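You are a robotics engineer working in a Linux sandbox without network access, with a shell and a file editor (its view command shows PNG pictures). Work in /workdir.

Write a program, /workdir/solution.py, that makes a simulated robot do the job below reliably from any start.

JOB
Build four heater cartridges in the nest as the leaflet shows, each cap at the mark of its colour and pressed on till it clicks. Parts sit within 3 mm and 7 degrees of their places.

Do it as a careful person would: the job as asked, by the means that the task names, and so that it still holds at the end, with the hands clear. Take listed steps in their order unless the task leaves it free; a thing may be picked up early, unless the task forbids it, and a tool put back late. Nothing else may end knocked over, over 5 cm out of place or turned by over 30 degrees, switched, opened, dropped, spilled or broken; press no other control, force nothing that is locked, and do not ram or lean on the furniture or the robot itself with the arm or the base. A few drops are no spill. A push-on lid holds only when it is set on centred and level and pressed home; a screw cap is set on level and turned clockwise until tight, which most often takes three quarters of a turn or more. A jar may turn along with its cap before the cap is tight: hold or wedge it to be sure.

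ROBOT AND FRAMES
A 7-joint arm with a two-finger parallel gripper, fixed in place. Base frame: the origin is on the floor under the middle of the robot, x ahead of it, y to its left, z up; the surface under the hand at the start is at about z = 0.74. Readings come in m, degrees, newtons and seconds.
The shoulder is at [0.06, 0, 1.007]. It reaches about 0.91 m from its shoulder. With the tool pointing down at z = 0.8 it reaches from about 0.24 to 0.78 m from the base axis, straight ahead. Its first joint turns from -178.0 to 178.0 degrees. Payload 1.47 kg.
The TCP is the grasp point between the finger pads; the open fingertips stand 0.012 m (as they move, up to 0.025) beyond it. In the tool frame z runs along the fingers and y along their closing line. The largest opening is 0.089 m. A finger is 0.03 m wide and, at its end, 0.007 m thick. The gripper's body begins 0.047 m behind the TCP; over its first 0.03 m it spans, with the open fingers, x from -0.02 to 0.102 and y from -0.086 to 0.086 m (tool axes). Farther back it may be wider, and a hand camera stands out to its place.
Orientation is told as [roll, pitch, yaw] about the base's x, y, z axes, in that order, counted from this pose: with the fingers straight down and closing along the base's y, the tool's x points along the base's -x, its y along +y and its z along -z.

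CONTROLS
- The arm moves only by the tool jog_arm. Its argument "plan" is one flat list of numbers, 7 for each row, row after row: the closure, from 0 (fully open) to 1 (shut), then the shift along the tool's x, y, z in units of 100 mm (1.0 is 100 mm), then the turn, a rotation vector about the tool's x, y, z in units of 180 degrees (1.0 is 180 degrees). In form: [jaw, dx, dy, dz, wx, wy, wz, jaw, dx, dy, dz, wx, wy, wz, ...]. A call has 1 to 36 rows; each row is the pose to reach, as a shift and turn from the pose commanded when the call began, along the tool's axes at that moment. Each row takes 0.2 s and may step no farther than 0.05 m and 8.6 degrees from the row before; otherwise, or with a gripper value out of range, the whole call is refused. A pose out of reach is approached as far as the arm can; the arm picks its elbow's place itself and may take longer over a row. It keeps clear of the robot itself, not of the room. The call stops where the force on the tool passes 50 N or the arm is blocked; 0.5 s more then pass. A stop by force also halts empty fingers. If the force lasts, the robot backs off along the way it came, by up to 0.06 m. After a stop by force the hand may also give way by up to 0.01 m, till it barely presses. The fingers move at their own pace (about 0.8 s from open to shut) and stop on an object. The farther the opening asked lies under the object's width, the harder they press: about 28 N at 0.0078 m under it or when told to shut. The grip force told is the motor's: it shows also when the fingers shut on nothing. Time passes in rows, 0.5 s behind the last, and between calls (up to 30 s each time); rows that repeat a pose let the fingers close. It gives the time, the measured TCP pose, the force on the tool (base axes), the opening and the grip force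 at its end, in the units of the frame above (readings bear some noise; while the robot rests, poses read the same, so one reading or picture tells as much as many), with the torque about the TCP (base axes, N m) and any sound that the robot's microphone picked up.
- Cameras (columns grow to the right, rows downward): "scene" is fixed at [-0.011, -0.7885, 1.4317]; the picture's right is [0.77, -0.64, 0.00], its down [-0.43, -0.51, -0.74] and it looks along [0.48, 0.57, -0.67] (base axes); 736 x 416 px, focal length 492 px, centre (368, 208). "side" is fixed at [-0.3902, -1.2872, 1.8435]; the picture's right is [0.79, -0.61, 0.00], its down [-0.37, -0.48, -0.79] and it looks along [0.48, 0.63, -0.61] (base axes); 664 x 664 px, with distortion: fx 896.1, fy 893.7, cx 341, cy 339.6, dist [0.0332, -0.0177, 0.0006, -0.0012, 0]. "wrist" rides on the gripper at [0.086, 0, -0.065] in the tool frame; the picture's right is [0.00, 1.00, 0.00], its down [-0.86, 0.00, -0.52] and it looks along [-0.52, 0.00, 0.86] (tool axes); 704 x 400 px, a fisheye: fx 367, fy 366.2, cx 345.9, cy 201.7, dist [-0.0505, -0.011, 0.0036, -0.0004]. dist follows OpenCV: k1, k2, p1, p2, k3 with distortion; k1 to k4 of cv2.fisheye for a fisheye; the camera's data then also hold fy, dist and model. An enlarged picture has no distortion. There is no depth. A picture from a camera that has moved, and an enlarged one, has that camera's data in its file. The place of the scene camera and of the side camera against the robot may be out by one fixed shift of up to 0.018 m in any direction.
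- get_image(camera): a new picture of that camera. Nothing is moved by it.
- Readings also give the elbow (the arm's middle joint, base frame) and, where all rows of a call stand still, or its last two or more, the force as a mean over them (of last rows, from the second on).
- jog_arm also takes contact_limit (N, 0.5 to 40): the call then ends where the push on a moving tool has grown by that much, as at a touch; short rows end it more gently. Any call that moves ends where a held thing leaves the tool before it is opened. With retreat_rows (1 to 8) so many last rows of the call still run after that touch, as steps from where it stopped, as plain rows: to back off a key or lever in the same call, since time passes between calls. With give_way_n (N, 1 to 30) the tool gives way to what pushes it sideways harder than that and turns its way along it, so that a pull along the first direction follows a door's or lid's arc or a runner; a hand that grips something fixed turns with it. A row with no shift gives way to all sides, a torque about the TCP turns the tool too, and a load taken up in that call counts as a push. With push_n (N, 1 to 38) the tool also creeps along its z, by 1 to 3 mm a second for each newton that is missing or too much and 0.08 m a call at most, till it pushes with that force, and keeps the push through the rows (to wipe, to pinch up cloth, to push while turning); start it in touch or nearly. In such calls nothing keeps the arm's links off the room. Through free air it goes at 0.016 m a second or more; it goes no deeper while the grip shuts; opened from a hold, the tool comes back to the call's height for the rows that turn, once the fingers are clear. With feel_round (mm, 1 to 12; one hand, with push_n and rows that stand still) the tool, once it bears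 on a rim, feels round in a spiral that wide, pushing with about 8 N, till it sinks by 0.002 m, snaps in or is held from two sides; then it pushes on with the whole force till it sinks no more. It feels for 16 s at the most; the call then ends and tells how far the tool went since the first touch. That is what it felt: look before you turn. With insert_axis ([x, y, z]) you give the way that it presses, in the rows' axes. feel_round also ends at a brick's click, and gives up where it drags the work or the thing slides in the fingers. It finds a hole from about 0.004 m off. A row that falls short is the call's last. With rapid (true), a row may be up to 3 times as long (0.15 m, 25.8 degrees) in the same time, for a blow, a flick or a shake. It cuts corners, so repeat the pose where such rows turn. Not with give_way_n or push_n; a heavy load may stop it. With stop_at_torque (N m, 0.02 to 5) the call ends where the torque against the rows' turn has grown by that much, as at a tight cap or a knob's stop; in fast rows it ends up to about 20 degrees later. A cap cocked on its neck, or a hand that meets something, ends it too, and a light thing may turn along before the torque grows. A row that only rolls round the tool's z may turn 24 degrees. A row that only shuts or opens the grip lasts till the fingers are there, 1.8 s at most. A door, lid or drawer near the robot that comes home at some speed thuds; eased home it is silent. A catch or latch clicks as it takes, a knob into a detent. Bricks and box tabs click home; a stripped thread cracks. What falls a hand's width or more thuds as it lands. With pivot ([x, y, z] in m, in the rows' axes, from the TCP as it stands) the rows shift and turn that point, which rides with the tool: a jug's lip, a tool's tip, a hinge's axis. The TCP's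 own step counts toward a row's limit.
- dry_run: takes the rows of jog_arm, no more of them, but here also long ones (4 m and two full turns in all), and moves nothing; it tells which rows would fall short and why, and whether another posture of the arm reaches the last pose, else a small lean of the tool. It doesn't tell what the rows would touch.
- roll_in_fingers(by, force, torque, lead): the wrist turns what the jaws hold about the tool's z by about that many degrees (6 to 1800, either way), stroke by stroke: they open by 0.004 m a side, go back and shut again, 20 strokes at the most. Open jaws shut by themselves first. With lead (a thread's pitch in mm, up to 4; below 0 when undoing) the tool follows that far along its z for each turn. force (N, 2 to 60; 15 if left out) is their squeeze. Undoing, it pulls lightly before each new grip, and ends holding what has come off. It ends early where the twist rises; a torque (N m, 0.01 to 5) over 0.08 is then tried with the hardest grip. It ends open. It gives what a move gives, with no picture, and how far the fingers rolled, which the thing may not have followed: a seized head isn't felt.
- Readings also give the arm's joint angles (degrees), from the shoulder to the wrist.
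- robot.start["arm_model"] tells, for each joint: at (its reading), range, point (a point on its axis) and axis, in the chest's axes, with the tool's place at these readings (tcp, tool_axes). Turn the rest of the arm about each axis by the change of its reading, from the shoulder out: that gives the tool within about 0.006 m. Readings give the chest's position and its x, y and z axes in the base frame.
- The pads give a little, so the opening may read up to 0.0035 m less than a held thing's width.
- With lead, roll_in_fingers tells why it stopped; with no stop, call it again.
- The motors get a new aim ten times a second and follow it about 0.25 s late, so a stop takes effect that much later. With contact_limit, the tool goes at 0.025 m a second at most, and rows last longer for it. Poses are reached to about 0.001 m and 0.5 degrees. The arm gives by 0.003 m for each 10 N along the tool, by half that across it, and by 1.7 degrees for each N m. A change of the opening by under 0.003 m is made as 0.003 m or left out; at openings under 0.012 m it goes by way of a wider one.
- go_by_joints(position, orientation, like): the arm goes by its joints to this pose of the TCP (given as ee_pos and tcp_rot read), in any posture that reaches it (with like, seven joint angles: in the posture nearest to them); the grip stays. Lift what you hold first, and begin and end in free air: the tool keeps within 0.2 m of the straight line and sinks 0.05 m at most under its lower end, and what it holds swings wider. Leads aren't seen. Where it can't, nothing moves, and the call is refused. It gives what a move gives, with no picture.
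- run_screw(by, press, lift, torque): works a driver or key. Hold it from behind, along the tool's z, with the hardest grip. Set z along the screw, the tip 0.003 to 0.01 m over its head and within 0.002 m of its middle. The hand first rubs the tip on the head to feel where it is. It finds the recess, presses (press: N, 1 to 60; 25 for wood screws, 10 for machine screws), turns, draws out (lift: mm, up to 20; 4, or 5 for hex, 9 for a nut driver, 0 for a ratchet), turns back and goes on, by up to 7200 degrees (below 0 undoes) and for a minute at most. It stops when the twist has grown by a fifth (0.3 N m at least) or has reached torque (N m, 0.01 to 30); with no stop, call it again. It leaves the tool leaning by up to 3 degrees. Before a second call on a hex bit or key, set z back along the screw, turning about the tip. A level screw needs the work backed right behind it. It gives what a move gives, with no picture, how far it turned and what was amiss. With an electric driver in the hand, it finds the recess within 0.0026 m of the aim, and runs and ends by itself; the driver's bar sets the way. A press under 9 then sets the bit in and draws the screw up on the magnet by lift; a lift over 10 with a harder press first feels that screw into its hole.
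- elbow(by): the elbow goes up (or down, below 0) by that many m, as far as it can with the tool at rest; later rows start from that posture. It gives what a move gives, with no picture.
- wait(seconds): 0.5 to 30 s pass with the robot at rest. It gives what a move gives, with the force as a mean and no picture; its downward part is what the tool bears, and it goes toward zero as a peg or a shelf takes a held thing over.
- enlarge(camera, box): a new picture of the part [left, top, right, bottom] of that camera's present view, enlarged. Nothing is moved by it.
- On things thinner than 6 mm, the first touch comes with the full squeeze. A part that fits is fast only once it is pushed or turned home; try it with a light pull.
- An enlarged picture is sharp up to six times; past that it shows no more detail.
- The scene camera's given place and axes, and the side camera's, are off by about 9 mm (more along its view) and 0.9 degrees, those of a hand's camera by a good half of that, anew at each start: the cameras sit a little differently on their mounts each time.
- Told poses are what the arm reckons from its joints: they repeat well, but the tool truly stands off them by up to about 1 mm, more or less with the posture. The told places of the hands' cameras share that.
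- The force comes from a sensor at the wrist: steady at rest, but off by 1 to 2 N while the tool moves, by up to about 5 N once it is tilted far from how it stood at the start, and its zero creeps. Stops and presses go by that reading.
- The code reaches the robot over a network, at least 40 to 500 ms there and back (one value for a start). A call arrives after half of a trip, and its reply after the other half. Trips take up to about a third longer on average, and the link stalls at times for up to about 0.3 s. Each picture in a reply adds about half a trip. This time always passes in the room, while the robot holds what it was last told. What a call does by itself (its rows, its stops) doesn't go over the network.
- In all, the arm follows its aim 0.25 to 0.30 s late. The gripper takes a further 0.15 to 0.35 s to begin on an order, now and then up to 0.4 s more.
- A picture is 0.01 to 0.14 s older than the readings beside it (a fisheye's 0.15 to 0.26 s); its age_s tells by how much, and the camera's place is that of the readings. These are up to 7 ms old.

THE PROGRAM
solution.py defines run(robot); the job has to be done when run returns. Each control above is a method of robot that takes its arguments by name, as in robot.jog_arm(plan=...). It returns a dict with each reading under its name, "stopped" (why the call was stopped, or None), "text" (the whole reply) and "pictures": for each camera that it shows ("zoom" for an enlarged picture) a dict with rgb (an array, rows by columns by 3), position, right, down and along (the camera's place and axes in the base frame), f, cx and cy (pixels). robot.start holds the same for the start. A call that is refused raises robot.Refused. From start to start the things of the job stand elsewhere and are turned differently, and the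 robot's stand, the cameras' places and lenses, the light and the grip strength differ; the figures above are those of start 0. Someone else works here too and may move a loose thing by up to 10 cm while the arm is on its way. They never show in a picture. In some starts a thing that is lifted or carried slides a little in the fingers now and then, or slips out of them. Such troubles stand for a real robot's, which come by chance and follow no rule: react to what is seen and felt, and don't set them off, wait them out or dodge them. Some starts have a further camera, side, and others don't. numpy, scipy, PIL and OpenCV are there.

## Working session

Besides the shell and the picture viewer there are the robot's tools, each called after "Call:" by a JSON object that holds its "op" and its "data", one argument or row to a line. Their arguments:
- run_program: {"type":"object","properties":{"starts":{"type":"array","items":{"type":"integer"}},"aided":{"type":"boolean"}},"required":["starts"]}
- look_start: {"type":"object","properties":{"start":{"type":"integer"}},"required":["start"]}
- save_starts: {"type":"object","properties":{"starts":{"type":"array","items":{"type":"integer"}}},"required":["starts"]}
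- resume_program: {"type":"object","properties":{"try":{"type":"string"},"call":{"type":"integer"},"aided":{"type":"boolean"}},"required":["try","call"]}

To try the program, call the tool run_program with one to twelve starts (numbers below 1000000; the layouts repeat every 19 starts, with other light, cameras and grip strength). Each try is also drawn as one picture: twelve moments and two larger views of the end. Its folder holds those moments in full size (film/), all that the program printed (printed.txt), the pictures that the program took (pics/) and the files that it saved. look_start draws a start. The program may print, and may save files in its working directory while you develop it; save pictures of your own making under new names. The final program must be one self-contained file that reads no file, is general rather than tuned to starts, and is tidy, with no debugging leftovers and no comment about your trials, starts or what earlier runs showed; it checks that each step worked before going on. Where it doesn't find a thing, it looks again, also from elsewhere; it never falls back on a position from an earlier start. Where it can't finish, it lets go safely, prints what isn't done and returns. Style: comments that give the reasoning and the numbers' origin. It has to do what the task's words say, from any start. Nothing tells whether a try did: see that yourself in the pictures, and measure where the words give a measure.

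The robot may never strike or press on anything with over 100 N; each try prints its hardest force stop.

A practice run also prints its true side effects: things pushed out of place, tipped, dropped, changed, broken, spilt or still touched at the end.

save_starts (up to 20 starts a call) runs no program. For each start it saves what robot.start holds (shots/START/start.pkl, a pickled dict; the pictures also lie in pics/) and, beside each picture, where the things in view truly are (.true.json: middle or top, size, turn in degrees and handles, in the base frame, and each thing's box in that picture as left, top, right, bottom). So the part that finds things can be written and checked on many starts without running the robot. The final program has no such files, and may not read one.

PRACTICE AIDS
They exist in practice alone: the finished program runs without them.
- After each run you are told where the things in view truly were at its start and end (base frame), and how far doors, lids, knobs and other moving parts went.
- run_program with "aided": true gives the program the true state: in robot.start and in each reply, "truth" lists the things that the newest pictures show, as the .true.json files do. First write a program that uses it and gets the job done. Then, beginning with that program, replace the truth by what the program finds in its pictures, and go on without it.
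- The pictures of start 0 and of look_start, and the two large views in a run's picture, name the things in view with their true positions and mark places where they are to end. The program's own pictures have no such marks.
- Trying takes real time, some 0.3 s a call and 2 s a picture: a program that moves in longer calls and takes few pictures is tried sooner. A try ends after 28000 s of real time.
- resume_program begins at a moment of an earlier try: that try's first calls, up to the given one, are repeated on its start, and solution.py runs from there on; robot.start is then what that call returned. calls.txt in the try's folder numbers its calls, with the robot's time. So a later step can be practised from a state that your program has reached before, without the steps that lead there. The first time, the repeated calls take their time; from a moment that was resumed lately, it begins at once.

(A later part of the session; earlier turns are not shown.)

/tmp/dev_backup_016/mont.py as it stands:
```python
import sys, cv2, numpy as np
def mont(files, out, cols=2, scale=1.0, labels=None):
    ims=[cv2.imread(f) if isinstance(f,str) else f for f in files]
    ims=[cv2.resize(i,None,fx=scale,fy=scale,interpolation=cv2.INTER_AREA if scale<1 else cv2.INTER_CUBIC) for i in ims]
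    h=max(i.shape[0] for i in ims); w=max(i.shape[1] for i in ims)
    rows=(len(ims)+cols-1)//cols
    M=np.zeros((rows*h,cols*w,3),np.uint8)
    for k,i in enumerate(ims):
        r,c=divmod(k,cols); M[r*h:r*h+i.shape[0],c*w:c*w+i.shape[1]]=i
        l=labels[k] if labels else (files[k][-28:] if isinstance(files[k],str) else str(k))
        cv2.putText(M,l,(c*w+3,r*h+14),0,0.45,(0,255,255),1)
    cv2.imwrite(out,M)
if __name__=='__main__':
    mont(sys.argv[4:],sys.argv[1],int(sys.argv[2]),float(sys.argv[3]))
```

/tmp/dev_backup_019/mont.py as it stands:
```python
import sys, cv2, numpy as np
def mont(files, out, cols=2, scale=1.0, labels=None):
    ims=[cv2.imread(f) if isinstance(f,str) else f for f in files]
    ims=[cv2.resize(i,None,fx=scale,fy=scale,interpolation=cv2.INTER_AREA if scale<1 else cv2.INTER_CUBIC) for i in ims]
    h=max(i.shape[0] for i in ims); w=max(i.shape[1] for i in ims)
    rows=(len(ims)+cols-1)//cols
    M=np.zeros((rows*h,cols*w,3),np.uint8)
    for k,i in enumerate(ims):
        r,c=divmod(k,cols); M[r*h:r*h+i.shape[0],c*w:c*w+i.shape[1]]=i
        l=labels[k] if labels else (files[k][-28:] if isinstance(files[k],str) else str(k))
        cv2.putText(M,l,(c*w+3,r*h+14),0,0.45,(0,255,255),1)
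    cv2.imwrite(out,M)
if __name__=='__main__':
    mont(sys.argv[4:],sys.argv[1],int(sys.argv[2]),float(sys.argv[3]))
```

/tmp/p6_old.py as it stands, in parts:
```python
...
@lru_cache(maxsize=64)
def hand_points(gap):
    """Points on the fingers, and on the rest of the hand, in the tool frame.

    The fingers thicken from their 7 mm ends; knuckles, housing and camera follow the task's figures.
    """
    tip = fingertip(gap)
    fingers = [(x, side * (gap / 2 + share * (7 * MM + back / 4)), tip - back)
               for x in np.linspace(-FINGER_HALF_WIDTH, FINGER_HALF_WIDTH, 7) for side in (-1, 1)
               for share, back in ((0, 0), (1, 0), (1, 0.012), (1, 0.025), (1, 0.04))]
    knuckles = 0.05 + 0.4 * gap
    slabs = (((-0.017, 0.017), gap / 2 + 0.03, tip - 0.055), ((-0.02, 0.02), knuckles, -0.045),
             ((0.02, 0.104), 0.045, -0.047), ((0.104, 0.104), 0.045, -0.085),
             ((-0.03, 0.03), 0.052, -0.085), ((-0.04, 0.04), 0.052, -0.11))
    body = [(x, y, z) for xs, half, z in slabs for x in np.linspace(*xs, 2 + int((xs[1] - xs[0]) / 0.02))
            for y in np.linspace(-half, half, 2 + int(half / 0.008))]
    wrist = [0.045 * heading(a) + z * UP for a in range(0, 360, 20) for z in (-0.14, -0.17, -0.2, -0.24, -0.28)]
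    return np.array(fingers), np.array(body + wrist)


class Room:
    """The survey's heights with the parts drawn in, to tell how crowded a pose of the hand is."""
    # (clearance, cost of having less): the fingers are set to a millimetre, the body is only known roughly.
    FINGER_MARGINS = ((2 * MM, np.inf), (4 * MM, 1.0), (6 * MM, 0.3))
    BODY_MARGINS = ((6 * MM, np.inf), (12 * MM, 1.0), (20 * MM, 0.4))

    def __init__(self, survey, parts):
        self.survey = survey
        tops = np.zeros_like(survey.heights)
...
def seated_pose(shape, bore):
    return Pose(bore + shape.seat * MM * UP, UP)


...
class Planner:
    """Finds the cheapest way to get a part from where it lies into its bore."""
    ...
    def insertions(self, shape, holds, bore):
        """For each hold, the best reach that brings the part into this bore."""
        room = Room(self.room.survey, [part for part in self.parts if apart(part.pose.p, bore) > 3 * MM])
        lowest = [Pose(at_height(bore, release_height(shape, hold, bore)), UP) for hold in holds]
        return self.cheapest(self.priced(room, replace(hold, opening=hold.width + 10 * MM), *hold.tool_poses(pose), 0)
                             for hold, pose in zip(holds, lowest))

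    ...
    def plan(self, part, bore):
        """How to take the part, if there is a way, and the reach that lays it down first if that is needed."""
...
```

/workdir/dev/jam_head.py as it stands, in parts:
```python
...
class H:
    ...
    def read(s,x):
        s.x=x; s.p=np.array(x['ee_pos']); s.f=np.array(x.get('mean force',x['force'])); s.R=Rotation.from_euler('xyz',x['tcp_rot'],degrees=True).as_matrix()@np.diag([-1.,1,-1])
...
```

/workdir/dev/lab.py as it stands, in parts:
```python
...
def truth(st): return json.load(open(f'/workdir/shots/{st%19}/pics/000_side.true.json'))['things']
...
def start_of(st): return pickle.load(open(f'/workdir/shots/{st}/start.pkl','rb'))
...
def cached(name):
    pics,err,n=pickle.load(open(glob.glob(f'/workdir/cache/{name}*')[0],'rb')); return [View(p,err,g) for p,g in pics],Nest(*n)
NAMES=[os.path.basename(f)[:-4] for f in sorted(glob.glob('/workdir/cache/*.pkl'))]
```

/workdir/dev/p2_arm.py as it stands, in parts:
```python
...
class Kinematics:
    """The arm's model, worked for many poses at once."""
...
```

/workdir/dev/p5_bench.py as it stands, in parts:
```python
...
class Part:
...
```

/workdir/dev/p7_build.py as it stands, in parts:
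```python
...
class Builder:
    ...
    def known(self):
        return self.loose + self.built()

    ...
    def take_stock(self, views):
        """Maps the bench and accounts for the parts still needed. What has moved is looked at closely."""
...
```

```bash
cd /workdir && sed -n 1,330p dev/p7_build.py
```

```text
# ---------------------------------------------------------------------------
# The work itself
# ---------------------------------------------------------------------------
class Eyes:
    """The wrist camera."""

    def __init__(self, robot, arm):
        self.robot, self.arm = robot, arm
        self.mount, self.mount_error = None, np.zeros(6)
        # Rows of: told place of the camera - TCP reading = tool's axes @ mount + bias. To begin with, bias = 0.
        self.equations = np.c_[np.zeros((3, 3)), np.eye(3), np.zeros(3)]
        self.lens = self.wide().picture

    def view(self, picture):
        """The camera's told mount can differ from the task's figure by millimetres, and the TCP reading
        has a bias of up to 1 mm. Pictures at many turns of the hand tell the one from the other."""
        arm = self.arm
        lever = picture["position"] - (arm.p + arm.reading_offset)
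        self.equations = np.r_[self.equations, np.c_[arm.R, np.eye(3), lever]]
        self.mount = np.linalg.lstsq(self.equations[:, :6], self.equations[:, 6], rcond=None)[0][:3]
        view = View(picture, self.mount, self.mount_error, arm.gap)
        arm.agree_with(view)
        return view

    def keep_still(self):
        """The arm follows 0.3 s late, and a picture is up to 0.26 s older than the place told with it."""
        self.arm.read(self.robot.wait(seconds=0.5))

    def wide(self):
        self.keep_still()
        return self.view(self.robot.get_image(camera="wrist")["pictures"]["wrist"])

    def close_up(self, parts, margin):
        """An enlarged picture that takes in these parts and a margin round them."""
        self.keep_still()
        right, down, along = (self.arm.R @ CAMERA_AXES).T
        now = View(dict(self.lens, position=self.arm.p + self.arm.R @ self.mount, right=right, down=down, along=along),
                   self.mount, self.mount_error, self.arm.gap)
        points, radii = (np.concatenate(values) for values in
                         zip(*(part.shape.spine(part.pose.p, part.pose.axis) for part in parts)))
        pixels = now.project(points + (radii + margin)[:, None] * np.array([right, -right, down, -down])[:, None])
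        low, high = pixels.min((0, 1)), pixels.max((0, 1))
        size = np.array(self.lens["rgb"].shape[1::-1])
        half = np.clip((high - low).max(), 60, size[1] - 2) / 2
        middle = np.clip((low + high) / 2, half, size - half)
        box = [*(middle - half).tolist(), *(middle + half).tolist()]
        return self.view(self.robot.enlarge(camera="wrist", box=box)["pictures"]["zoom"])


class Builder:
    OVERVIEW = 0.30         # the TCP's height over the bench at which the hand clears the leaflet
    HOVER = 35 * MM         # from a grip back to where the part is looked at
    GOOD_FIT = 0.45         # in close-ups true parts fit by 0.55 to 0.98, wrong poses by under 0.4
    ATTEMPTS = 10

    def __init__(self, robot):
        self.arm = Arm(robot)
        self.eyes = Eyes(robot, self.arm)
        self.nest = self.survey = None
        self.stacks = {}        # the parts that are built in, for each colour
        self.loose = []         # the parts that were seen lying about
        self.failures = []      # reaches that did not work out
        self.held = self.hold = None
        self.in_work = None     # the shape and the colour being built in

    # ----- getting about -----

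    def built(self):
        return [part for stack in self.stacks.values() for part in stack]

    def known(self):
        return self.loose + self.built()

    def planner(self, without=None):
        parts = [part for part in self.known() if part is not without]
        return Planner(self.arm.model, self.survey, parts, self.failures)

    def around(self, point):
        """The known things that may hide a part at this point."""
        things = self.loose + [part for colour in self.stacks for part in self.in_nest(colour)]
        return [part for part in things if apart(part.middle, point) < 0.1]

    def overview(self, target):
        """The tool's pose high over the bench with the camera looking at a point from above."""
        shoulder = self.arm.model.shoulder
        distance, direction = apart(target, shoulder), azimuth(target - shoulder)
        # Any nearer and the elbow leans back against the robot's pole; any farther and the arm is at full stretch.
        camera = np.clip(distance, 0.44, 0.66)
        # With a lean of 31 degrees the camera looks straight down, from 0.04 m beyond the TCP and
        # 0.4 m over the bench. 8 degrees less keep the point away from the fingers in the picture.
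        lean = 23 + np.degrees(np.arctan2(distance - camera, 0.4))
        return (at_height(shoulder + (camera - 0.04) * heading(direction), BENCH + self.OVERVIEW),
                hand_facing(direction, lean))

    def expect_held(self):
        """Empty jaws stand at the opening asked with no force, or are shut on each other."""
        for _ in range(2):
            if not self.held or (self.arm.grip_force > 1.5 and self.arm.gap > self.hold.width / 2):
                return
            self.arm.set_opening(self.arm.opening)
        lost, self.held = self.held, None
        raise Trouble(f"the {lost.shape.name} is not in the fingers")

    def feel(self, move, *pose, **options):
        """Runs a move and gives the reason if it was stopped. The robot's own alarm that a
        part has left the fingers can be false, so the grip decides that."""
        for _ in range(4):
            stopped = move(*pose, **options)
            self.expect_held()
            if "left the tool" not in (stopped or ""):
                break
        return stopped

    def go(self, move, *pose):
        stopped = self.feel(move, *pose)
        if stopped:
            raise Trouble(f"the arm was stopped on its way: {stopped}")

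    def swing(self, p, R):
        self.go(self.arm.swing, p, R, self.arm.model.solve(p[None], R[None])[0][0])

    def travel(self, p, R, may_detour=True):
        """Up, across and down to a pose in free air."""
        arm, shoulder, load = self.arm, self.arm.model.shoulder, []
        if self.held:
            spine, radii = self.held.shape.spine(self.hold.p, self.hold.axis)
            load = [spine + radii[:, None] * side for side in (X, -X, UP, -UP)]
        passage = Passage(Room(self.survey, self.known()), arm, load)
        start, end = passage.ends(p, R, 15 * MM)
        q = arm.model.solve(end[None], R[None])[0][0]
        turns = np.array([arm.R, *arm.joint_path(q)[1][1:-1], R])
        straight = passage.raised(np.linspace(start, end, len(turns)), turns, 15 * MM)
        near = np.abs(q - arm.joints).max() < 0.3
        swing = None if near else passage.swing(p, R)
        if swing:
            start, end, q = swing
            if start[2] > arm.p[2] + 2 * MM:
                self.go(arm.move, start)
            self.go(arm.swing, end, R, q)
        elif may_detour and not (near and passage.clear(straight, turns)):
            print(f"    detour {arm.p.round(2)} {p.round(2)}") #DEV
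            between = azimuth(arm.p + p - 2 * shoulder)
            self.travel(at_height(shoulder + 0.4 * heading(between), BENCH + 0.25), hand_facing(between), False)
            self.travel(p, R, False)
        else:
            corners = [0, -1] if near else slice(None)
            self.go(arm.follow, [*zip(straight[corners], turns[corners]), (p, R)])
        if np.linalg.norm(arm.p - p) > 1.5 * MM:
            self.go(arm.move, p, R)
        if np.linalg.norm(arm.p - p) > 4 * MM or angle_between(arm.R[:, 2], R[:, 2]) > 3:
            raise Trouble("the arm did not get to where it was sent")

    def go_to_look(self, target):
        """A picture from short of the overview serves too, since it comes with the camera's place."""
        try:
            (self.travel if self.survey else self.swing)(*self.overview(target))
        except Trouble as trouble:
            print(f"on the way to a look: {trouble}")
            self.clear_hand()

    # ----- finding things -----

    def find_the_nest(self):
        """Looks round till the nest is found and the camera calibrated on it."""
        problem = "the nest is nowhere to be seen"
        for distance, direction in itertools.product((0.36, 0.5, 0.65), (15, -15, -45, 45, 75)):
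            try:
                self.swing(*self.overview(self.arm.model.shoulder + distance * heading(direction)))
                self.nest = find_nest(self.eyes.wide())
                if self.nest:
                    return self.calibrate_on_nest()
            except Trouble as trouble:
                problem = str(trouble)
                self.arm.move(at_height(self.arm.p, BENCH + self.OVERVIEW))
        raise GiveUp(problem)

    def calibrate_on_nest(self):
        """Gives the pictures of the whole bench that were taken on the way."""
        # Turning and leaning the hand about the marks tells the camera's shift from its tilt.
        marks, views = np.mean(list(self.nest.marks.values()), axis=0), []
        for facing, lean, distance in ((0, 25, 0.27), (-60, 0, 0.21), (-120, 20, 0.25), (-50, -15, 0.27),
                                       (0, 0, 0.20), (50, 25, 0.21), (120, 0, 0.23), (65, -10, 0.28)):
            R = hand_facing(azimuth(self.nest.back) + facing, lean)
            self.swing(marks - R @ (self.eyes.mount + distance * CAMERA_AXES[:, 2]), R)
            views.append(self.eyes.wide())
        self.go(self.arm.move, at_height(self.arm.p, BENCH + self.OVERVIEW))
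        from_above = self.look_over_bench()
        self.eyes.mount_error, self.nest = calibrate(views + from_above, self.nest)
        self.stacks = {colour: [] for colour in self.nest.bores}
        return from_above

    def look_over_bench(self, shift=0.0):
        """Wide pictures that show every place within reach at least twice."""
        self.arm.set_opening(FULL_OPENING)
        views = []
        for along, back in ((-0.14, 0.14), (-0.38, 0.08), (-0.36, -0.14), (-0.18, -0.19), (0, -0.21), (0.2, -0.19),
                            (0.44, -0.18), (0.32, -0.03), (0.52, 0.1), (0.3, 0.16), (0.1, 0.06)):
            self.go_to_look(self.nest.point(along + shift, back + shift / 2, 0))
            views.append(self.eyes.wide())
        return views

    def missing(self, shape):
        return [colour for colour, stack in self.stacks.items() if len(stack) <= STEPS.index(shape)]

    def lacking(self, shape):
        """How many parts of this shape are not accounted for."""
        return len(self.missing(shape)) - sum(part.shape is shape for part in self.loose)

    def take_stock(self, views):
        """Maps the bench and accounts for the parts still needed. What has moved is looked at closely."""
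        before, first = self.loose, self.survey and self.survey.first
        self.survey, self.loose = Survey(views, self.nest, first), []
        doubtful = []
        for shape in (CAP, SHELL, WICK, CONTACT, UNIT):
            others = []
            for part in self.survey.ready_parts(shape, self.known() + doubtful) if self.lacking(shape) else []:
                same = [old for old in before if old.shape is shape and apart(old.pose.p, part.pose.p) < 5 * MM
                        and angle_between(old.pose.axis, part.pose.axis) < 15]
                laid_out = not first and part.upright and self.survey.trays[self.survey.cells(part.pose.p)]
                if self.lacking(shape) and (same or laid_out):
                    self.loose += same[:1] or [part]
                else:
                    others.append(part)
            doubtful += others[:self.lacking(shape)]
        for trials in itertools.chain(([part] for part in doubtful), self.hiding_places()):
            if trials:
                self.inspect(trials)
        self.survey.slim()

    def hiding_places(self):
        """While parts are lacking: for one likely place after the other, what might lie there."""
        def at(spot):
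            return [Part(shape, Pose(spot + shape.to_middle * UP, UP)) for shape in STEPS if self.lacking(shape)]

        def unknown(spot):
            return not any(part.covers(spot) for part in self.known())

        if any(map(self.lacking, STEPS)) and self.in_work:
            yield from map(at, itertools.islice(filter(unknown, self.survey.newcomers(self.known())), 6))
            # Caught in the mouth of the bore that it was meant for.
            shape, colour = self.in_work
            yield at(self.nest.bores[colour] + ((shape.seat + 25) * MM - shape.to_middle) * UP)
        for shape in STEPS:
            for part in self.survey.suspects(shape, self.known())[:6] if self.lacking(shape) else []:
                yield [part] if self.lacking(shape) and unknown(part.middle) else []

    def inspect(self, trials):
        """Looks closely, from two sides, at a place where one of these parts may be, and books what is there."""
        middle, views, around = trials[0].middle, [], self.around(trials[0].middle)
        sideways = np.cross(UP, unit_vector(at_height(middle - self.arm.model.shoulder, 0)))
        for side in (0.09, -0.09):
            self.go_to_look(middle + side * sideways)
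            views.append(self.eyes.close_up(trials, 35 * MM))
            views[-1].in_the_way = around
        # Known parts may draw the fit to themselves. The second go is made without their edges.
        for left_out in ([], [part for part in around if part.shape is not BLOCK])[:1 + bool(around)]:
            for view in views:
                view.leave_out(left_out, self.survey)
            part = max((self.measured(trial, views) for trial in trials), key=lambda part: part.pose.fit)
            trace("inspect", part.shape, views, part.pose, "wiped" * bool(left_out)) #DEV
            if self.believable(part):
                self.loose.insert(0, part)
                return True
        return False

    def believable(self, part):
        """What is built or booked already has round edges too, and must not be taken for another part."""
        under = [other for other in self.known() if other.covers(part.middle)]
        twin = any(other.shape is part.shape and np.linalg.norm(other.middle - part.middle) < 10 * MM
                   for other in under)
        # Only the next part for a bore can be down in its stack: standing, and no lower than its seat.
        fitting = part.pose.axis[2] > 0.9 and part.pose.p[2] > self.nest.middle[2] + (part.shape.seat - 4) * MM
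        sunk = any(apart(other.pose.p, part.middle) < 12 * MM and part.middle[2] < other.pose.p[2]
                   for stack in self.stacks.values() for other in stack
                   if len(stack) != STEPS.index(part.shape) or not fitting)
        inside = self.survey.clearance(part.shape, part.pose, ndimage.minimum_filter) < -NEST_HEIGHT
        # Two like things, one in each view, make a phantom in mid-air.
        points, radii = part.shape.spine(part.pose.p, part.pose.axis)
        ground = Room(self.survey, self.known()).grown[12 * MM][self.survey.cells(points)]
        afloat = np.min(points[:, 2] - radii - ground) > HEIGHT_DOUBT
        return part.pose.fit > (0.6 if under else self.GOOD_FIT) and not (twin or sunk or inside or afloat)

    def measured(self, trial, views):
        """The part that fits these close views best, starting from a guess at it."""
        shape = trial.shape
        starts = search(shape, views, [trial.pose], (X, Y, UP), 6 * MM, 1.5 * MM)
        pose = best_fit(shape, views, starts, reach=2 * MM)
        pose.fit = self.agreement(shape, views, pose)
        # A shell's outline is the same end for end, so a known direction is kept.
        if pose.fit < (0.5 if shape in (SHELL, UNIT) else 0.8):
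            other = any_pose(shape, views, trial.middle)
            other.fit = self.agreement(shape, views, other)
            pose = max(pose, other, key=lambda pose: pose.fit)
        # The fit is good to about a degree, and what stands on its end stands plumb.
        if abs(pose.axis[2]) > np.cos(np.radians(3)):
            pose.axis = np.sign(pose.axis[2]) * UP
        # A wick is the same both ways up, and a shell that stands shows which end is open.
        if shape in (SHELL, WICK) and pose.axis[2] < (-0.7 if shape is SHELL else 0):
            pose = pose.end_for_end(shape)
        if shape is SHELL and pose.axis[2] > 0.7 and not looks_open(views[0], pose):
            pose = pose.end_for_end(shape)
        # Close views tell the height twice as well as wide ones.
        return Part(shape, self.survey.settled(shape, pose, HEIGHT_DOUBT / 2),
                    cap_colour(views[0], pose) if shape is CAP else "")

    @staticmethod
    def agreement(shape, views, pose):
        """The worst fit in any view, each allowed the millimetre by which the arm may stand off."""
        return min(refine(shape, [view], pose, view.axes.T[:2], reach=1.2 * MM).fit for view in views)

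    def on_hand(self, shape, colour):
        """The loose parts that would do for this bore. If none is in sight, looks anew from other places."""
        for shift in (None, 0.06, -0.06, 0):
            if shift is not None:
                self.take_stock(self.look_over_bench(shift))
            parts = [part for part in self.loose if part.shape is shape and part.colour in ("", colour)]
            if parts:
                return parts
        raise GiveUp("none is to be seen")

    # ----- handling -----

    def pick(self, part, reach):
        """Looks at the part from just above, takes it and lifts it free."""
        arm, shape, hold = self.arm, part.shape, reach.hold
        self.failures.append(reach)     # till it has worked
        arm.set_opening(hold.opening)
        self.travel(reach.p + self.HOVER * way_out(reach.R), reach.R)
```

```bash
cd /workdir && sed -n 331,660p dev/p7_build.py
```

```text
        self.loose.remove(part)
        view = self.eyes.close_up([part], 10 * MM)
        view.in_the_way = self.around(part.middle)
        if part.plumb:
            pose = best_fit(shape, [view], search(shape, [view], [part.pose], (X, Y), 8 * MM), tipping=False)
        else:
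            # Two views gave a lying part's slope better than this one can, and its height to the tray's floor.
            poses = []
            for height in (0, -TRAY_FLOOR, TRAY_FLOOR):
                guesses = [Pose(part.pose.p + height * UP, turn(UP, angle) @ part.pose.axis) for angle in (0, -3, 3)]
                poses += [refine(shape, [view], start, (X, Y), across(start.axis)[:1])
                          for start in search(shape, [view], guesses, (X, Y), 8 * MM, keep=5)]
            # A long outline fits nearly as well when shifted along itself, so each mm of shift costs a little.
            price = np.array([0.01, 0.01, 0.02]) / MM
            pose = max(poses, key=lambda pose: pose.fit - np.linalg.norm((pose.p - part.pose.p) * price))
        trace("pick", shape, [view], pose) #DEV
        if pose.fit < self.GOOD_FIT or (shape is CAP and cap_colour(view, pose) != part.colour):
            raise Trouble(f"the {shape.name} is no longer where it was seen")
        if shape is SHELL and part.upright and not looks_open(view, pose):
            raise Trouble("the shell stands upside down")
        p, R = hold.tool_pose_near(pose, reach.R)
        self.go(arm.move, p + 0.6 * self.HOVER * way_out(R), R)
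        if arm.move(p, R, contact_limit=5) and np.linalg.norm(arm.p - p) > 2 * MM:
            raise Trouble(f"the fingers met something short of the {shape.name}")
        arm.set_opening(max(hold.width - shape.squeeze * MM, 0))
        print(f"    grip {arm.gap / MM:.1f} {arm.grip_force} f {arm.force}") #DEV
        # A rigid part reads at most its width. A tray's wall would add 3.5 mm, and the tray would come along.
        if arm.gap > hold.width + 1.5 * MM:
            arm.set_opening(hold.opening)
            raise Trouble(f"the fingers closed on more than the {shape.name}")
        # The pads centre the part between them; in their plane it is where the arm has really got to.
        place, axis = np.where(Y, [hold.p, hold.axis], [pose.p - arm.p, pose.axis] @ arm.R)
        self.held, self.hold = part, replace(hold, p=place, axis=unit_vector(axis))
        self.expect_held()
        self.failures.pop()
        self.go(arm.move, p + self.HOVER * way_out(R), R)

    def let_go(self):
        self.held = None
        self.arm.set_opening(self.hold.width + 10 * MM)
        self.go(self.arm.move, self.arm.p + self.HOVER * way_out(self.arm.R))

    def pose_in_hand(self):
        return Pose(self.arm.p + self.arm.R @ self.hold.p, self.arm.R @ self.hold.axis)

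    def lay_down(self, reach):
        """Lets the held part go where the reach has it, and sees how it has come to lie."""
        self.failures.append(reach)     # till it has worked
        self.travel(reach.p + 25 * MM * UP, reach.R)
        self.feel(self.arm.move, reach.p - 1.5 * MM * UP, reach.R, contact_limit=3)
        part = replace(self.held, pose=self.pose_in_hand())
        self.let_go()
        if not self.inspect([part]):
            raise Trouble(f"the {part.shape.name} did not stay where it was laid")
        self.failures.pop()

    def rake(self, part):
        """Draws a part that is wedged in somewhere into the open, and sees how it has come to lie."""
        arm = self.arm
        reach, depth = self.planner(without=part).raking(part)
        if reach.cost == np.inf:
            raise Trouble(f"there is no room or reach to get at the {part.shape.name}")
        print(f"rake {part.shape.name} at {part.pose.p.round(4)} {part.pose.axis.round(2)} way {reach.onward.round(2)} cost {reach.cost:.1f} lean {angle_between(reach.R[:, 2], -UP):.0f} facing {azimuth(reach.R[:, 2]):.0f} depth {depth / MM:.0f}") #DEV
        self.failures.append(reach)     # a second go shall be a different one
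        arm.set_opening(0)
        self.travel(reach.p, reach.R)
        self.loose.remove(part)
        unloaded, lowest = arm.force, reach.p[2] - depth + 4 * MM
        # The edge feels its way down whatever is there, to 4 mm over the ground. Pressed on by
        # 1 mm, which is 3 N, it takes the part along by friction if it doesn't get behind it.
        for _ in range(11):
            if (arm.force - unloaded)[2] < 2 and arm.p[2] > lowest + 1 * MM:
                if arm.move(at_height(arm.p, lowest), contact_limit=2):
                    arm.move(arm.p - 1 * MM * UP)
            print(f"    edge {(arm.p[2] - lowest) / MM + 4:.1f} f {(arm.force - unloaded).round(1)}") #DEV
            stopped = arm.move(arm.p + RAKE_STROKE / 11 * reach.onward, contact_limit=6)
            if stopped or apart(arm.force, unloaded) > 6:
                break
        moved = replace(part, pose=Pose(part.pose.p + 0.7 * at_height(arm.p - reach.p, 0), part.pose.axis))
        self.go(arm.move, arm.p + (depth + 10 * MM) * UP)
        arm.set_opening(FULL_OPENING)
        if not self.inspect([moved]):
            raise Trouble(f"the {part.shape.name} did not come along with the fingers")

    def put_down(self):
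        """Frees the fingers of what they still hold: on a free spot if they can, else right below."""
        for _ in range(2):
            try:
                if self.held:
                    planner = self.planner()
                    laying = planner.laying(self.hold, planner.lies(self.held.shape))
                    if laying.cost < np.inf:
                        self.lay_down(laying)
            except Trouble as trouble:
                print(f"while putting a part down: {trouble}")
        if self.held:
            self.arm.move(at_height(self.arm.p, self.nest.bench), contact_limit=3)
            self.held = None
            self.arm.set_opening(self.arm.gap + 10 * MM)

    def clear_hand(self):
        """After trouble: puts down what is still held, and backs the fingers out of where they are."""
        self.put_down()
        if self.arm.move(self.arm.p + self.HOVER * way_out(self.arm.R)):
            # Rows are blocked close to the robot's own body, from where its joints still find a way.
            above = self.arm.p + 0.15 * UP
            self.swing(above, hand_facing(azimuth(above - self.arm.model.shoulder)))

    def in_nest(self, colour):
        """The nest's body round a bore and what is built into it."""
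        return [Part(BLOCK, Pose(self.nest.bores[colour], UP))] + self.stacks[colour]

    def held_shape(self):
        shape = self.held.shape
        return replace(shape, squash=self.arm.gap / self.hold.width) if shape is WICK else shape

    def see_held(self, colour):
        """Measures the hold anew; gives the picture, and whether the part has moved in the fingers.
        Between flat pads it can only slide and swivel."""
        shape, told = self.held_shape(), self.pose_in_hand()
        mouth = Pose(self.nest.bores[colour] + SHELL.seat * MM * UP * bool(self.stacks[colour]), UP)
        view = self.eyes.close_up([Part(shape, told), Part(BORE, mouth)], 8 * MM)
        view.in_the_way = self.in_nest(colour)
        R, told = view.tool_R, self.pose_in_hand()
        starts = search(shape, [view], [told], (R[:, 0], R[:, 2]), 4 * MM, keep=2)
        pose = best_fit(shape, [view], starts, tipping=False)
        swivelled = refine(shape, [view], pose, (X, Y, UP), [np.cross(told.axis, R[:, 1])])
        if swivelled.fit < 0.6:
            guesses = [Pose(told.p, turn(R[:, 1], angle) @ told.axis) for angle in range(-48, 49, 4)]
            for start in search(shape, [view], guesses, (R[:, 0], R[:, 2]), 18 * MM, 1.2 * MM, keep=5):
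                other = refine(shape, [view], start, (X, Y, UP), [np.cross(start.axis, R[:, 1])])
                swivelled = max(swivelled, other, key=lambda pose: pose.fit)
        if swivelled.fit > pose.fit + 0.02:
            pose = swivelled
        trace("held", shape, [view], pose) #DEV
        if pose.fit < self.GOOD_FIT:
            raise Trouble(f"the {shape.name} is not to be made out in the fingers")
        # The distance from the camera is told by the part's size alone, and that is good to a percent
        # or two. While the part shows where it should, the known hold is the better guess for it.
        sight = unit_vector(told.p - view.eye)
        if np.linalg.norm(np.cross(pose.p - told.p, sight)) < 1.2 * MM:
            pose.p = pose.p - 0.7 * ((pose.p - told.p) @ sight) * sight
        self.hold = replace(self.hold, p=(pose.p - view.tool_p) @ R, axis=pose.axis @ R)
        return view, np.linalg.norm(pose.p - told.p) > 3 * MM or angle_between(pose.axis, told.axis) > 4

    def see_target(self, colour, view):
        """The point that the held part's axis must go through. Seen in the same picture as the
        part, the arm's own error of up to a millimetre drops out."""
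        shape, stack = self.held.shape, self.stacks[colour]
        guide = stack[0 if shape in (WICK, UNIT) else -1] if stack else Part(BORE, Pose(self.nest.bores[colour], UP))
        view.in_the_way = [part for part in self.in_nest(colour) if part is not guide]
        view.in_the_way.append(Part(shape, self.pose_in_hand()))
        pose = refine(guide.shape, [view], guide.pose, (X, Y), reach=1 * MM)
        trace("target", guide.shape, [view], pose) #DEV
        if pose.fit < self.GOOD_FIT or apart(pose.p, guide.pose.p) > 2.5 * MM:
            pose = guide.pose
        return pose.p + (WIRE_END * pose.axis if shape is CONTACT else 0)

    def insert(self, colour):
        """Brings the held part over its bore, lines it up by sight and lowers it by feel."""
        arm, shape, bore, stack = self.arm, self.held.shape, self.nest.bores[colour], self.stacks[colour]
        top = bore[2] + (0, SHELL.seat * MM, SHELL.seat * MM, WIRE_TOP, WIRE_TOP)[len(stack)]
        over = Pose(at_height(bore, top + 12 * MM + shape.below), UP)
        nudges = [(0, 0), (0, 0), (1, 0), (-1, 0), (0, 1), (0, -1), (2, 0), (-2, 0)]
        planned = None
        for _ in range(14):
            if planned is None or abs(self.hold.tilt - planned.hold.tilt) > 6:
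                planned, = self.planner().insertions(shape, [self.hold], bore)
                if planned.cost == np.inf or not -40 < self.hold.tilt < 100:
                    raise Trouble(f"the {shape.name} has swivelled too far in the fingers")
            self.travel(*self.hold.tool_pose_near(over, planned.R))
            view, moved = self.see_held(colour)
            if moved:
                continue
            if not nudges:
                break
            facing = unit_vector(at_height(np.cross(arm.R[:, 1], UP), 0))
            target = self.see_target(colour, view) + 0.7 * MM * np.array(nudges.pop(0)) @ [facing, arm.R[:, 1]]
            p, R = self.hold.tool_pose_near(Pose(at_height(target, over.p[2] - 5 * MM), UP), arm.R)
            self.go(arm.move, p, R)
            lowest = release_height(shape, self.hold, bore)
            on_seat = lowest < bore[2] + (shape.seat + 1) * MM
            bottom = arm.p - (self.pose_in_hand().p[2] - lowest + 2 * MM * on_seat) * UP
            self.feel(arm.move, bottom, contact_limit=shape.push)
            short = self.pose_in_hand().p[2] - lowest
            print(f"    lowered: short {short / MM:.1f} aim-bore {((target - bore)[:2] / MM).round(1)} err {((arm.p - bottom)[:2] / MM).round(1)} f {arm.force} {arm.clicked}") #DEV
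            # A part that caught on an edge may have slid in the fingers instead of stopping the hand.
            entered = short < (CAP_PROUD if shape is CAP else 3 * MM) and not self.see_held(colour)[1]
            if shape is WICK and not entered:
                # A squeezed wick can lodge in the shell's mouth and would lift the shell. Let go, it drops in.
                self.see_held(colour)
                wick = self.pose_in_hand()
                foot = wick.p - shape.below * wick.axis
                entered = foot[2] < top - 1 * MM and apart(foot, bore) < 4 * MM
                print(f"    wick foot {((foot - at_height(bore, top)) / MM).round(1)} {entered}") #DEV
            if entered:
                self.let_go()
                return
            self.go(arm.move, p, R)
        raise Trouble(f"the {shape.name} does not go in")

    def see_seated(self, shape, colour):
        """Looks into the bore; gives the part's pose if it is there, seated or standing proud."""
        seat = seated_pose(shape, self.nest.bores[colour])
        R = hand_facing(azimuth(self.nest.back))
        self.travel(at_height(seat.p - 0.03 * self.nest.back, self.nest.bench + 0.15), R)
        view = self.eyes.close_up([Part(shape, seat)], 12 * MM)
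        view.in_the_way = self.in_nest(colour)
        # Higher up, the rim of the shell can pass for a part, so the fit has to be better there.
        for heights, least_fit in (((0, 2), 0.58), (range(4, 40, 4), 0.68)):
            guesses = [Pose(seat.p + height * MM * UP, UP) for height in heights]
            starts = search(shape, [view], guesses, (X, Y, UP), 2.1 * MM, 0.7 * MM)
            pose = best_fit(shape, [view], starts, tipping=False, reach=0.7 * MM)
            trace("seated", shape, [view], pose, f"off {((pose.p - seat.p) / MM).round(1)}") #DEV
            in_line = apart(pose.p, seat.p) < 2.5 * MM
            if pose.fit > least_fit and in_line and (shape is not SHELL or looks_open(view, pose)):
                return best_fit(shape, [view], [pose], tipping=shape is UNIT, reach=0.5 * MM)
        return None

    def press_cap(self, cap):
        """Presses on both sides of the brass contact with the fingertips, harder and harder, till it clicks."""
        arm, R = self.arm, hand_facing(azimuth(self.nest.back))
        arm.set_opening(19 * MM)
        touch = cap.p + fingertip(19 * MM) * UP
        self.travel(touch + 10 * MM * UP, R)
        unloaded = arm.force
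        arm.move(touch - 6 * MM * UP, R, contact_limit=3)
        start, pressed = arm.p, np.zeros(3)
        for _ in range(16):
            force = arm.force - unloaded
            print(f"    press {force.round(1)} {((arm.p - start) / MM).round(1)} {arm.clicked}") #DEV
            if arm.clicked or force[2] > 44:
                break
            # The arm gives about 0.4 mm for each N, and strays sideways as it does; that is taken back.
            step = at_height(start - arm.p + 0.1 * MM * force, -np.clip(0.3 * (48 - force[2]), 0.8, 2.5) * MM)
            pressed += step
            if arm.move(arm.p + step):
                break
        arm.move(arm.p - pressed)
        arm.move(start + 15 * MM * UP, R)
        return arm.clicked

    def finish_part(self, shape, colour):
        """Checks that the part is in its place, a cap pressed on, and books it; tells whether it is there."""
        pose = self.see_seated(shape, colour)
        if pose and shape is CAP and not self.arm.clicked:
            if not self.press_cap(pose):
                raise GiveUp("it does not click")
            pose = self.see_seated(shape, colour)
        seat = seated_pose(shape, self.nest.bores[colour])
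        if not pose or pose.p[2] > seat.p[2] + 3 * MM:
            return False
        self.stacks[colour].append(Part(shape, Pose(seat.p, pose.axis)))
        return True

    def fit_part(self, shape, colour):
        """One part from where it lies into its place, or to where it can be taken better."""
        parts = self.on_hand(shape, colour)
        for part in parts:
            pick, laying = self.planner(without=part).plan(part, self.nest.bores[colour])
            # After every third failure at one place the part is drawn out of it instead.
            if pick and sum(apart(failed.p, part.middle) < 50 * MM for failed in self.failures) % 4 != 3:
                break
        else:
            self.rake(parts[0])
            return
        print(f"{shape.name} {colour}: at {part.pose.p.round(4)} {part.pose.axis.round(2)} fit {part.pose.fit:.2f} tilt {pick.hold.tilt:.0f} {(pick.hold.p / MM).round()} cost {pick.cost:.1f} {'lay %.1f' % laying.cost if laying else ''}") #DEV
        self.pick(part, pick)
        if laying:
            self.lay_down(laying)
            return
        self.insert(colour)
        if not self.finish_part(shape, colour):
            raise Trouble(f"the {shape.name} is not in its place")

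    def build_in(self, shape, colour):
        """Keeps at one part till it is in. After any trouble it finds out anew where things are."""
        self.in_work, self.failures, self.arm.clicked, troubled = (shape, colour), [], False, False
        for _ in range(self.ATTEMPTS):
            try:
                if troubled:
                    self.clear_hand()
                    # A part that slipped out over its bore may well have fallen into it.
                    if self.finish_part(shape, colour):
                        return
                    self.take_stock(self.look_over_bench())
                    troubled = False
                self.fit_part(shape, colour)
                if colour not in self.missing(shape):
                    return
            except Trouble as trouble:
                print(f"{colour} {shape.name}: {trouble}; looking again")
                troubled = True
        self.clear_hand()
        raise GiveUp(f"it is not in after {self.ATTEMPTS} attempts")

    def build(self):
        self.take_stock(self.find_the_nest())
        for step, shape in enumerate(STEPS):
            # From the right: a unit goes in with the hand on its side, over the shells still empty.
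            for colour, stack in reversed(self.stacks.items()):
                try:
                    if len(stack) == step:
                        self.build_in(shape, colour)
                except GiveUp as reason:
                    print(f"{colour} {shape.name}: given up, as {reason}")

    def report(self):
        undone = {colour: [shape.name for shape in STEPS[len(self.stacks.get(colour, ())):]] for colour in HUES}
        for colour, names in undone.items():
            if names:
                print(f"Not done: the {colour} cartridge lacks its {', '.join(names)}.")
        if not any(undone.values()):
            print("All four cartridges are built.")


def run(robot):
    builder = Builder(robot)
    try:
        builder.build()
    except (Trouble, GiveUp) as reason:
        print(f"Stopped, as {reason}")
    builder.put_down()
    builder.arm.move(at_height(builder.arm.p, BENCH + builder.OVERVIEW))
    builder.report()
```

```bash
cd /workdir && cat dev/lab.py && cat dev/stock_eval.py && ls dev && diff /tmp/p6_old.py dev/p6_plan.py; ls runs 2>/dev/null | tail -30; ls
```

```text
import pickle,json,glob,time,sys,os
sys.path.insert(0,'/workdir/dev')
for n in sorted(glob.glob('/workdir/dev/p[0-9]_*.py')): exec(compile(open(n).read(),n,'exec'))
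from mont import mont
CAMERA_AT=np.array([0.0863,0,-0.0649]); _vi=View.__init__
View.__init__=lambda s,p,*a: _vi(s,p,*a) if len(a)==3 else _vi(s,p,p.get('mount',CAMERA_AT),*a)
np.set_printoptions(suppress=True,linewidth=170,precision=4,legacy='1.25')
SH={s.name:s for s in STEPS+(BORE,BLOCK)}
def truth(st): return json.load(open(f'/workdir/shots/{st%19}/pics/000_side.true.json'))['things']
def rundir(run): return glob.glob(f'/workdir/runs/{int(run):03d}_*')[0] if str(run).isdigit() else f'/workdir/runs/{run}'
class Run:
    def __init__(s,run):
        s.dir=rundir(run); s.S=pickle.load(open(s.dir+'/shots.pkl','rb')); s.fits={d['n']:d for k,d,g in s.S if k=='fit'}; s.cache={}
        s.err=[d['err'] for k,d,g in s.S if k not in('fit','truth','mark') and 'err' in d][-1]
    def view(s,i):
        if i not in s.cache:
            k,d,g=s.S[i]; d=dict(d)
            if d['rgb'].ndim<3: d['rgb']=cv2.imdecode(d['rgb'],1)
            s.cache[i]=View(d,s.err,g)
        return s.cache[i]
    def views(s,kind): return [s.view(i) for i,(k,d,g) in enumerate(s.S) if k==kind]
    def fit(s,n):
        f=s.fits[n]; vs=[s.view(i) for i in f['views']]
        for v in vs: v.in_the_way=[Part(SH[a],Pose(b,c)) for a,b,c in f.get('way',[])]
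        return replace(SH[f['shape']],squash=f['squash']) if f.get('squash',1)!=1 else SH[f['shape']],vs,Pose(f['p'],f['axis'],f['fit'])
    def show(s,ns,out='/tmp/a.png',cols=3,scale=0.6,edges=False):
        ims=[];labels=[]
        for n in ns:
            sh,vs,pose=s.fit(n)
            for v in vs: ims.append(draw(sh,v,pose,edges=edges)); labels.append(f"#{n} {s.fits[n]['tag']} {pose.fit:.2f}")
        if os.path.exists(out): os.remove(out)
        mont(ims,out,cols,scale,labels)
def load(run):
    S=pickle.load(open(rundir(run)+'/shots.pkl','rb')); V=[(t,View(dict(p,rgb=p['rgb'] if p['rgb'].ndim==3 else cv2.imdecode(p['rgb'],1)),np.zeros(6),g)) for t,p,g in S if t in('find','cal','survey')][:30]
    nest=find_nest([v for t,v in V if t=='find'][-1]); err,nest=calibrate([v for t,v in V if t in('cal','survey')][:19],nest)
    for t,v in V: v.correct(err)
    return V,nest
def draw(shape,v,pose,im=None,col=(0,0,255),edges=True):
    if im is None:
        im=v.rgb[...,::-1].copy()
        if edges:
            v.edges(1); e=np.linalg.norm(v.edge_maps['thin'],axis=2); im=np.maximum(im,(e*200).astype(np.uint8)[...,None]*np.array([1,1,0],np.uint8))
    o=Outline(shape,v,pose.p,pose.axis,1e-3); uv=v.project(pose.p+o.local@o.frames(pose.p[None],pose.axis[None])[0])
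    for u in uv: cv2.circle(im,(int(u[0]*16),int(u[1]*16)),22 if o.scale>2500 else 8,col,-1,cv2.LINE_AA,4)
    return im
def start_of(st): return pickle.load(open(f'/workdir/shots/{st}/start.pkl','rb'))
def mapimg(S,parts=(),pts=None,scale=1.3):
    im=np.median([np.where(v.shows(S.grid)[...,None],v.sample(S.grid),np.nan) for v in S.views],0) if 0 else np.nanmedian([np.where(v.shows(S.grid)[...,None],v.sample(S.grid),np.nan) for v in S.views],0)
    im=np.nan_to_num(im).astype(np.uint8)[...,::-1].copy(); h=S.heights-S.nest.bench
    for lv,c in ((.002,(255,255,0)),(.02,(0,255,0)),(.05,(0,0,255)),(.15,(255,0,255))):
        cv2.drawContours(im,cv2.findContours((h>lv).astype(np.uint8),cv2.RETR_LIST,cv2.CHAIN_APPROX_NONE)[0],-1,c,1)
    for p in parts:
        r,c=S.cells(p.shape.spine(p.pose.p,p.pose.axis)[0]); im[r,c]=(0,0,255)
    if pts is not None: r,c=S.cells(pts); im[r,c]=(0,255,255)
    return cv2.resize(im[::-1],None,fx=scale,fy=scale)
def cached(name):
    pics,err,n=pickle.load(open(glob.glob(f'/workdir/cache/{name}*')[0],'rb')); return [View(p,err,g) for p,g in pics],Nest(*n)
NAMES=[os.path.basename(f)[:-4] for f in sorted(glob.glob('/workdir/cache/*.pkl'))]
exec(open('dev/lab.py').read())
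class B(Builder):
    def __init__(s,nest): s.nest=nest; s.survey=None; s.stacks={c:[] for c in nest.bores}; s.loose=[]; s.in_work=None; s.log=[]
    def inspect(s,trials):
        p=trials[0]; ok=any(np.linalg.norm(np.array(t['centre'])-p.middle)<0.012 and p.shape.name in t['name'] for t in s.T)
        s.log.append(f"{p.shape.name[:2]}{p.pose.fit:.2f}{'' if ok else 'X'}")
        if ok: s.loose.append(p)
for n in sys.argv[1:] or NAMES:
    V,nest=cached(n); b=B(nest); b.T=truth(int(n.split('start')[1])); t=time.time(); b.take_stock(V)
    bad=[(p.shape.name,p.middle.round(3)) for p in b.loose if p.shape is not CAP and not any(np.linalg.norm(np.array(t['centre'])-p.middle)<0.012 and p.shape.name in t['name'] for t in b.T)]
    print(n,len(b.loose),b.log,bad,f'{time.time()-t:.0f}s',flush=True)
base0.py
cal0.py
debug.py
e1.py
e2.py
e3.py
e4.py
e5.py
e6.py
ed.py
geo.py
geo2.py
insp_eval.py
jam_head.py
lab.py
mkcache.py
mont.py
odd_eval.py
p1_parts.py
p2_arm.py
p3_view.py
p4_nest.py
p5_bench.py
p6_plan.py
p7_build.py
stock_eval.py
t1.py
t2.py
t3.py
t4.py
t5.py
t6.py
x_closeups.py
x_drops.py
x_scatter.py
x_swing.py
x_wedge.py
13a14
>     Behind those the hand is round, 48 mm in radius as felt, with points close enough to notice a unit's wire.
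22c23
<              ((-0.03, 0.03), 0.052, -0.085), ((-0.04, 0.04), 0.052, -0.11))
---
>              ((-0.03, 0.03), 0.052, -0.085), ((-0.03, 0.03), 0.052, -0.11))
25c26,27
<     wrist = [0.045 * heading(a) + z * UP for a in range(0, 360, 20) for z in (-0.14, -0.17, -0.2, -0.24, -0.28)]
---
>     wrist = [0.048 * heading(a) - back * UP for a in range(0, 360, 15)
>              for back in (*np.arange(0.08, 0.18, 0.012), 0.2, 0.24, 0.28)]
020_start52
020_start54
021_start0
021_start12
021_start2
021_start5
022_start1
022_start13
022_start3
022_start7
023_start0
024_start0
025_start57
025_start58
025_start59
025_start60
025_start61
025_start67
029_start14
029_start5
029_start61
029_start7
030_start14
030_start16
030_start4
030_start9
031_start16
032_start9
033_start9
034_start9
build.sh
cache
dev
mont.py
pics
runs
sh.py
shots
solution.py
start0
sumlog.sh
```

```bash
cd /workdir && ls cache | tr '\n' ' ' && cat > dev/plan_eval.py <<'EOF'
exec(open('dev/lab.py').read())
class B(Builder):
    def __init__(s,nest): s.nest=nest; s.survey=None; s.stacks={c:[] for c in nest.bores}; s.loose=[]; s.in_work=None; s.log=[]
    def inspect(s,trials):
        p=trials[0]; ok=any(np.linalg.norm(np.array(t['centre'])-p.middle)<0.012 and p.shape.name in t['name'] for t in s.T)
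        if ok: s.loose.append(p)
new_hand=hand_points
src=open('/tmp/p6_old.py').read(); ns=dict(globals()); exec(src[:src.index('class Room')],ns); old_hand=ns['hand_points']
seen=set()
for n in sys.argv[1:] or NAMES:
    st=int(n.split('start')[1])
    if st%19 in seen or n.startswith('018_start9'): continue
    seen.add(st%19)
    V,nest=cached(n); b=B(nest); b.T=truth(st); b.take_stock(V); model=Kinematics(start_of(st%19)); loose0=list(b.loose)
    for name,hand in (('old',old_hand),('new',new_hand)):
        hand_points=hand; b.loose=list(loose0); b.stacks={c:[] for c in nest.bores}; out=[]
        for shape in STEPS:
            for colour,stack in reversed(b.stacks.items()):
                parts=[p for p in b.loose if p.shape is shape and p.colour in ('',colour)]
                if not parts: out.append('none'); continue
                t=time.time()
                for part in parts:
                    P=Planner(model,b.survey,[q for q in b.known() if q is not part],[])
                    pick,laying=P.plan(part,nest.bores[colour])
                    if pick: break
                ins=P.insertions(shape,[pick.hold],nest.bores[colour])[0] if pick and not laying else None
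                if shape is UNIT or not pick or laying or ins.cost>1.5 or pick.cost>2:
                    out.append(f"{shape.name[:2]} "+('NONE' if not pick else f"t{pick.hold.tilt:.0f} {pick.cost:.1f}+"+(f"L{laying.cost:.1f}" if laying else f"{ins.cost:.1f}"))+f" {time.time()-t:.0f}s")
                b.loose.remove(part); stack.append(Part(shape,seated_pose(shape,nest.bores[colour])))
        print(st%19,name,len(loose0),' | '.join(out),flush=True)
EOF
timeout 570 python3 dev/plan_eval.py > /tmp/plan_eval.txt 2>&1; cat /tmp/plan_eval.txt
```

```text
012_start0.pkl 012_start2.pkl 014_start1.pkl 014_start4.pkl 014_start5.pkl 014_start6.pkl 014_start7.pkl 015_start11.pkl 015_start15.pkl 015_start17.pkl 015_start18.pkl 015_start3.pkl 015_start8.pkl 016_start12.pkl 016_start13.pkl 016_start16.pkl 016_start9.pkl 018_start9.pkl 019_start10.pkl 019_start12.pkl 019_start13.pkl 019_start14.pkl 019_start9.pkl 020_start47.pkl 020_start48.pkl 020_start50.pkl 020_start51.pkl 020_start52.pkl 020_start54.pkl 021_start0.pkl 021_start12.pkl 021_start2.pkl 021_start5.pkl 022_start1.pkl 022_start13.pkl 022_start3.pkl 022_start7.pkl 0 old 20 un t60 1.5+1.2 1s | un t60 2.6+1.3 1s | un t60 3.0+1.3 1s | un t180 1.6+L0.9 1s
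0 new 20 un t60 1.5+1.2 1s | un t60 2.6+1.3 1s | un t60 3.0+1.3 1s | un t180 1.6+L0.9 1s
2 old 20 un t80 1.1+2.7 1s | un t50 1.1+1.1 1s | un t180 1.0+L0.9 1s | un t-30 2.1+0.0 1s
2 new 20 un t80 1.1+2.7 1s | un t50 1.1+1.1 1s | un t180 1.0+L0.9 1s | un t-30 2.1+0.0 1s
1 old 20 un t60 1.3+1.2 1s | un t-80 0.4+L1.3 1s | un t70 0.8+1.9 1s | un t90 1.7+3.4 1s
1 new 20 un t60 1.3+1.2 1s | un t-80 0.4+L1.3 1s | un t70 0.8+1.9 1s | un t90 1.7+3.4 1s
4 old 20 un t180 2.2+L0.9 1s | un t60 2.6+1.1 1s | un t120 2.3+L1.7 1s | un t180 1.3+L0.9 1s
4 new 20 un t180 2.2+L0.9 1s | un t60 2.6+1.1 1s | un t120 2.3+L1.7 1s | un t180 1.3+L0.9 1s
5 old 20 un t140 2.6+L2.6 1s | un t60 1.2+1.4 1s | un t-0 1.0+L0.9 1s | un t180 1.3+L0.9 1s
5 new 20 un t140 3.0+L2.6 1s | un t60 1.2+1.4 1s | un t-0 1.0+L0.9 1s | un t180 1.3+L0.9 1s
6 old 20 un t-30 2.1+0.1 1s | un t60 0.8+1.1 1s | un t130 4.6+L2.1 5s | un t50 1.7+0.8 1s
6 new 20 un t-30 2.1+0.1 1s | un t60 0.8+1.1 1s | un t130 4.6+L2.1 7s | un t50 1.7+0.8 1s
7 old 20 un t50 0.9+1.0 1s | un t60 1.2+1.3 1s | un t180 0.9+L0.9 1s | un t-70 0.6+L1.4 1s
7 new 20 un t50 0.9+1.0 1s | un t60 1.2+1.3 1s | un t180 0.9+L0.9 1s | un t-70 0.6+L1.4 1s
11 old 20 un t-0 1.7+L0.9 1s | un t70 3.0+2.1 1s | un t60 2.3+1.3 1s | un t80 0.4+2.9 1s
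11 new 20 un t-0 1.7+L0.9 1s | un t70 3.0+2.1 1s | un t60 2.3+1.3 1s | un t80 0.4+2.9 1s
15 old 20 un t120 2.3+L1.5 1s | un t60 0.8+1.2 1s | un t80 2.0+3.0 1s | un t-80 0.0+L1.3 1s
15 new 20 un t120 2.3+L1.5 1s | un t60 0.8+1.2 1s | un t80 2.0+3.0 1s | un t-80 0.0+L1.3 1s
17 old 20 un t-0 0.9+L0.9 1s | un t70 0.6+1.9 1s | un t70 2.0+1.9 1s | un t-0 0.8+L0.9 1s
17 new 20 un t-0 0.9+L0.9 2s | un t70 0.6+1.9 1s | un t70 2.0+1.9 1s | un t-0 0.8+L0.9 2s
18 old 20 un t60 1.2+1.1 1s | un t60 3.4+1.1 1s | un t60 1.3+1.1 1s | un t-0 1.7+L0.9 1s
18 new 20 un t60 1.2+1.1 1s | un t-30 4.2+0.2 1s | un t60 1.3+1.1 1s | un t-0 1.7+L0.9 1s
3 old 20 un t-0 1.4+L0.9 1s | un t-30 2.0+0.0 1s | un t180 1.5+L0.9 1s | un t80 0.0+3.2 1s
3 new 20 un t-0 1.4+L0.9 1s | un t-30 2.0+0.0 1s | un t180 1.5+L0.9 1s | un t80 0.0+3.2 1s
8 old 20 un t60 1.0+1.3 1s | un t-0 1.1+L0.9 1s | un t80 1.2+3.2 1s | un t-30 3.3+0.0 1s
8 new 20 un t60 1.0+1.3 1s | un t-0 1.1+L0.9 1s | un t80 1.2+3.2 1s | un t-30 3.7+0.0 1s
12 old 20 un t50 1.6+0.8 1s | un t70 0.6+1.9 1s | un t60 2.4+1.2 1s | un t80 1.4+2.6 1s
12 new 20 un t50 1.6+0.8 1s | un t70 0.6+1.9 1s | un t60 2.4+1.2 1s | un t80 1.4+2.6 1s
13 old 20 un t70 2.7+1.9 1s | un t-0 1.7+L0.9 1s | un t60 3.0+1.3 1s | un t180 1.8+L0.9 1s
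13 new 20 un t70 2.7+1.9 1s | un t-0 1.7+L0.9 1s | un t60 3.0+1.3 1s | un t180 1.8+L0.9 1s
16 old 20 un t80 0.4+2.5 1s | un t60 6.3+1.1 1s | un t-30 4.1+0.1 1s | un t70 2.1+1.9 1s
16 new 20 un t80 0.4+2.5 1s | un t60 6.3+1.1 1s | un t-30 4.1+0.1 1s | un t70 2.1+1.9 1s
9 old 20 un t180 2.0+L0.9 1s | un t-30 1.7+0.1 1s | un t-30 3.6+0.1 1s | un t-30 2.5+0.1 1s
9 new 20 un t180 2.0+L0.9 1s | un t-30 1.7+0.1 1s | un t-30 3.6+0.1 1s | un t-30 2.5+0.1 1s
```

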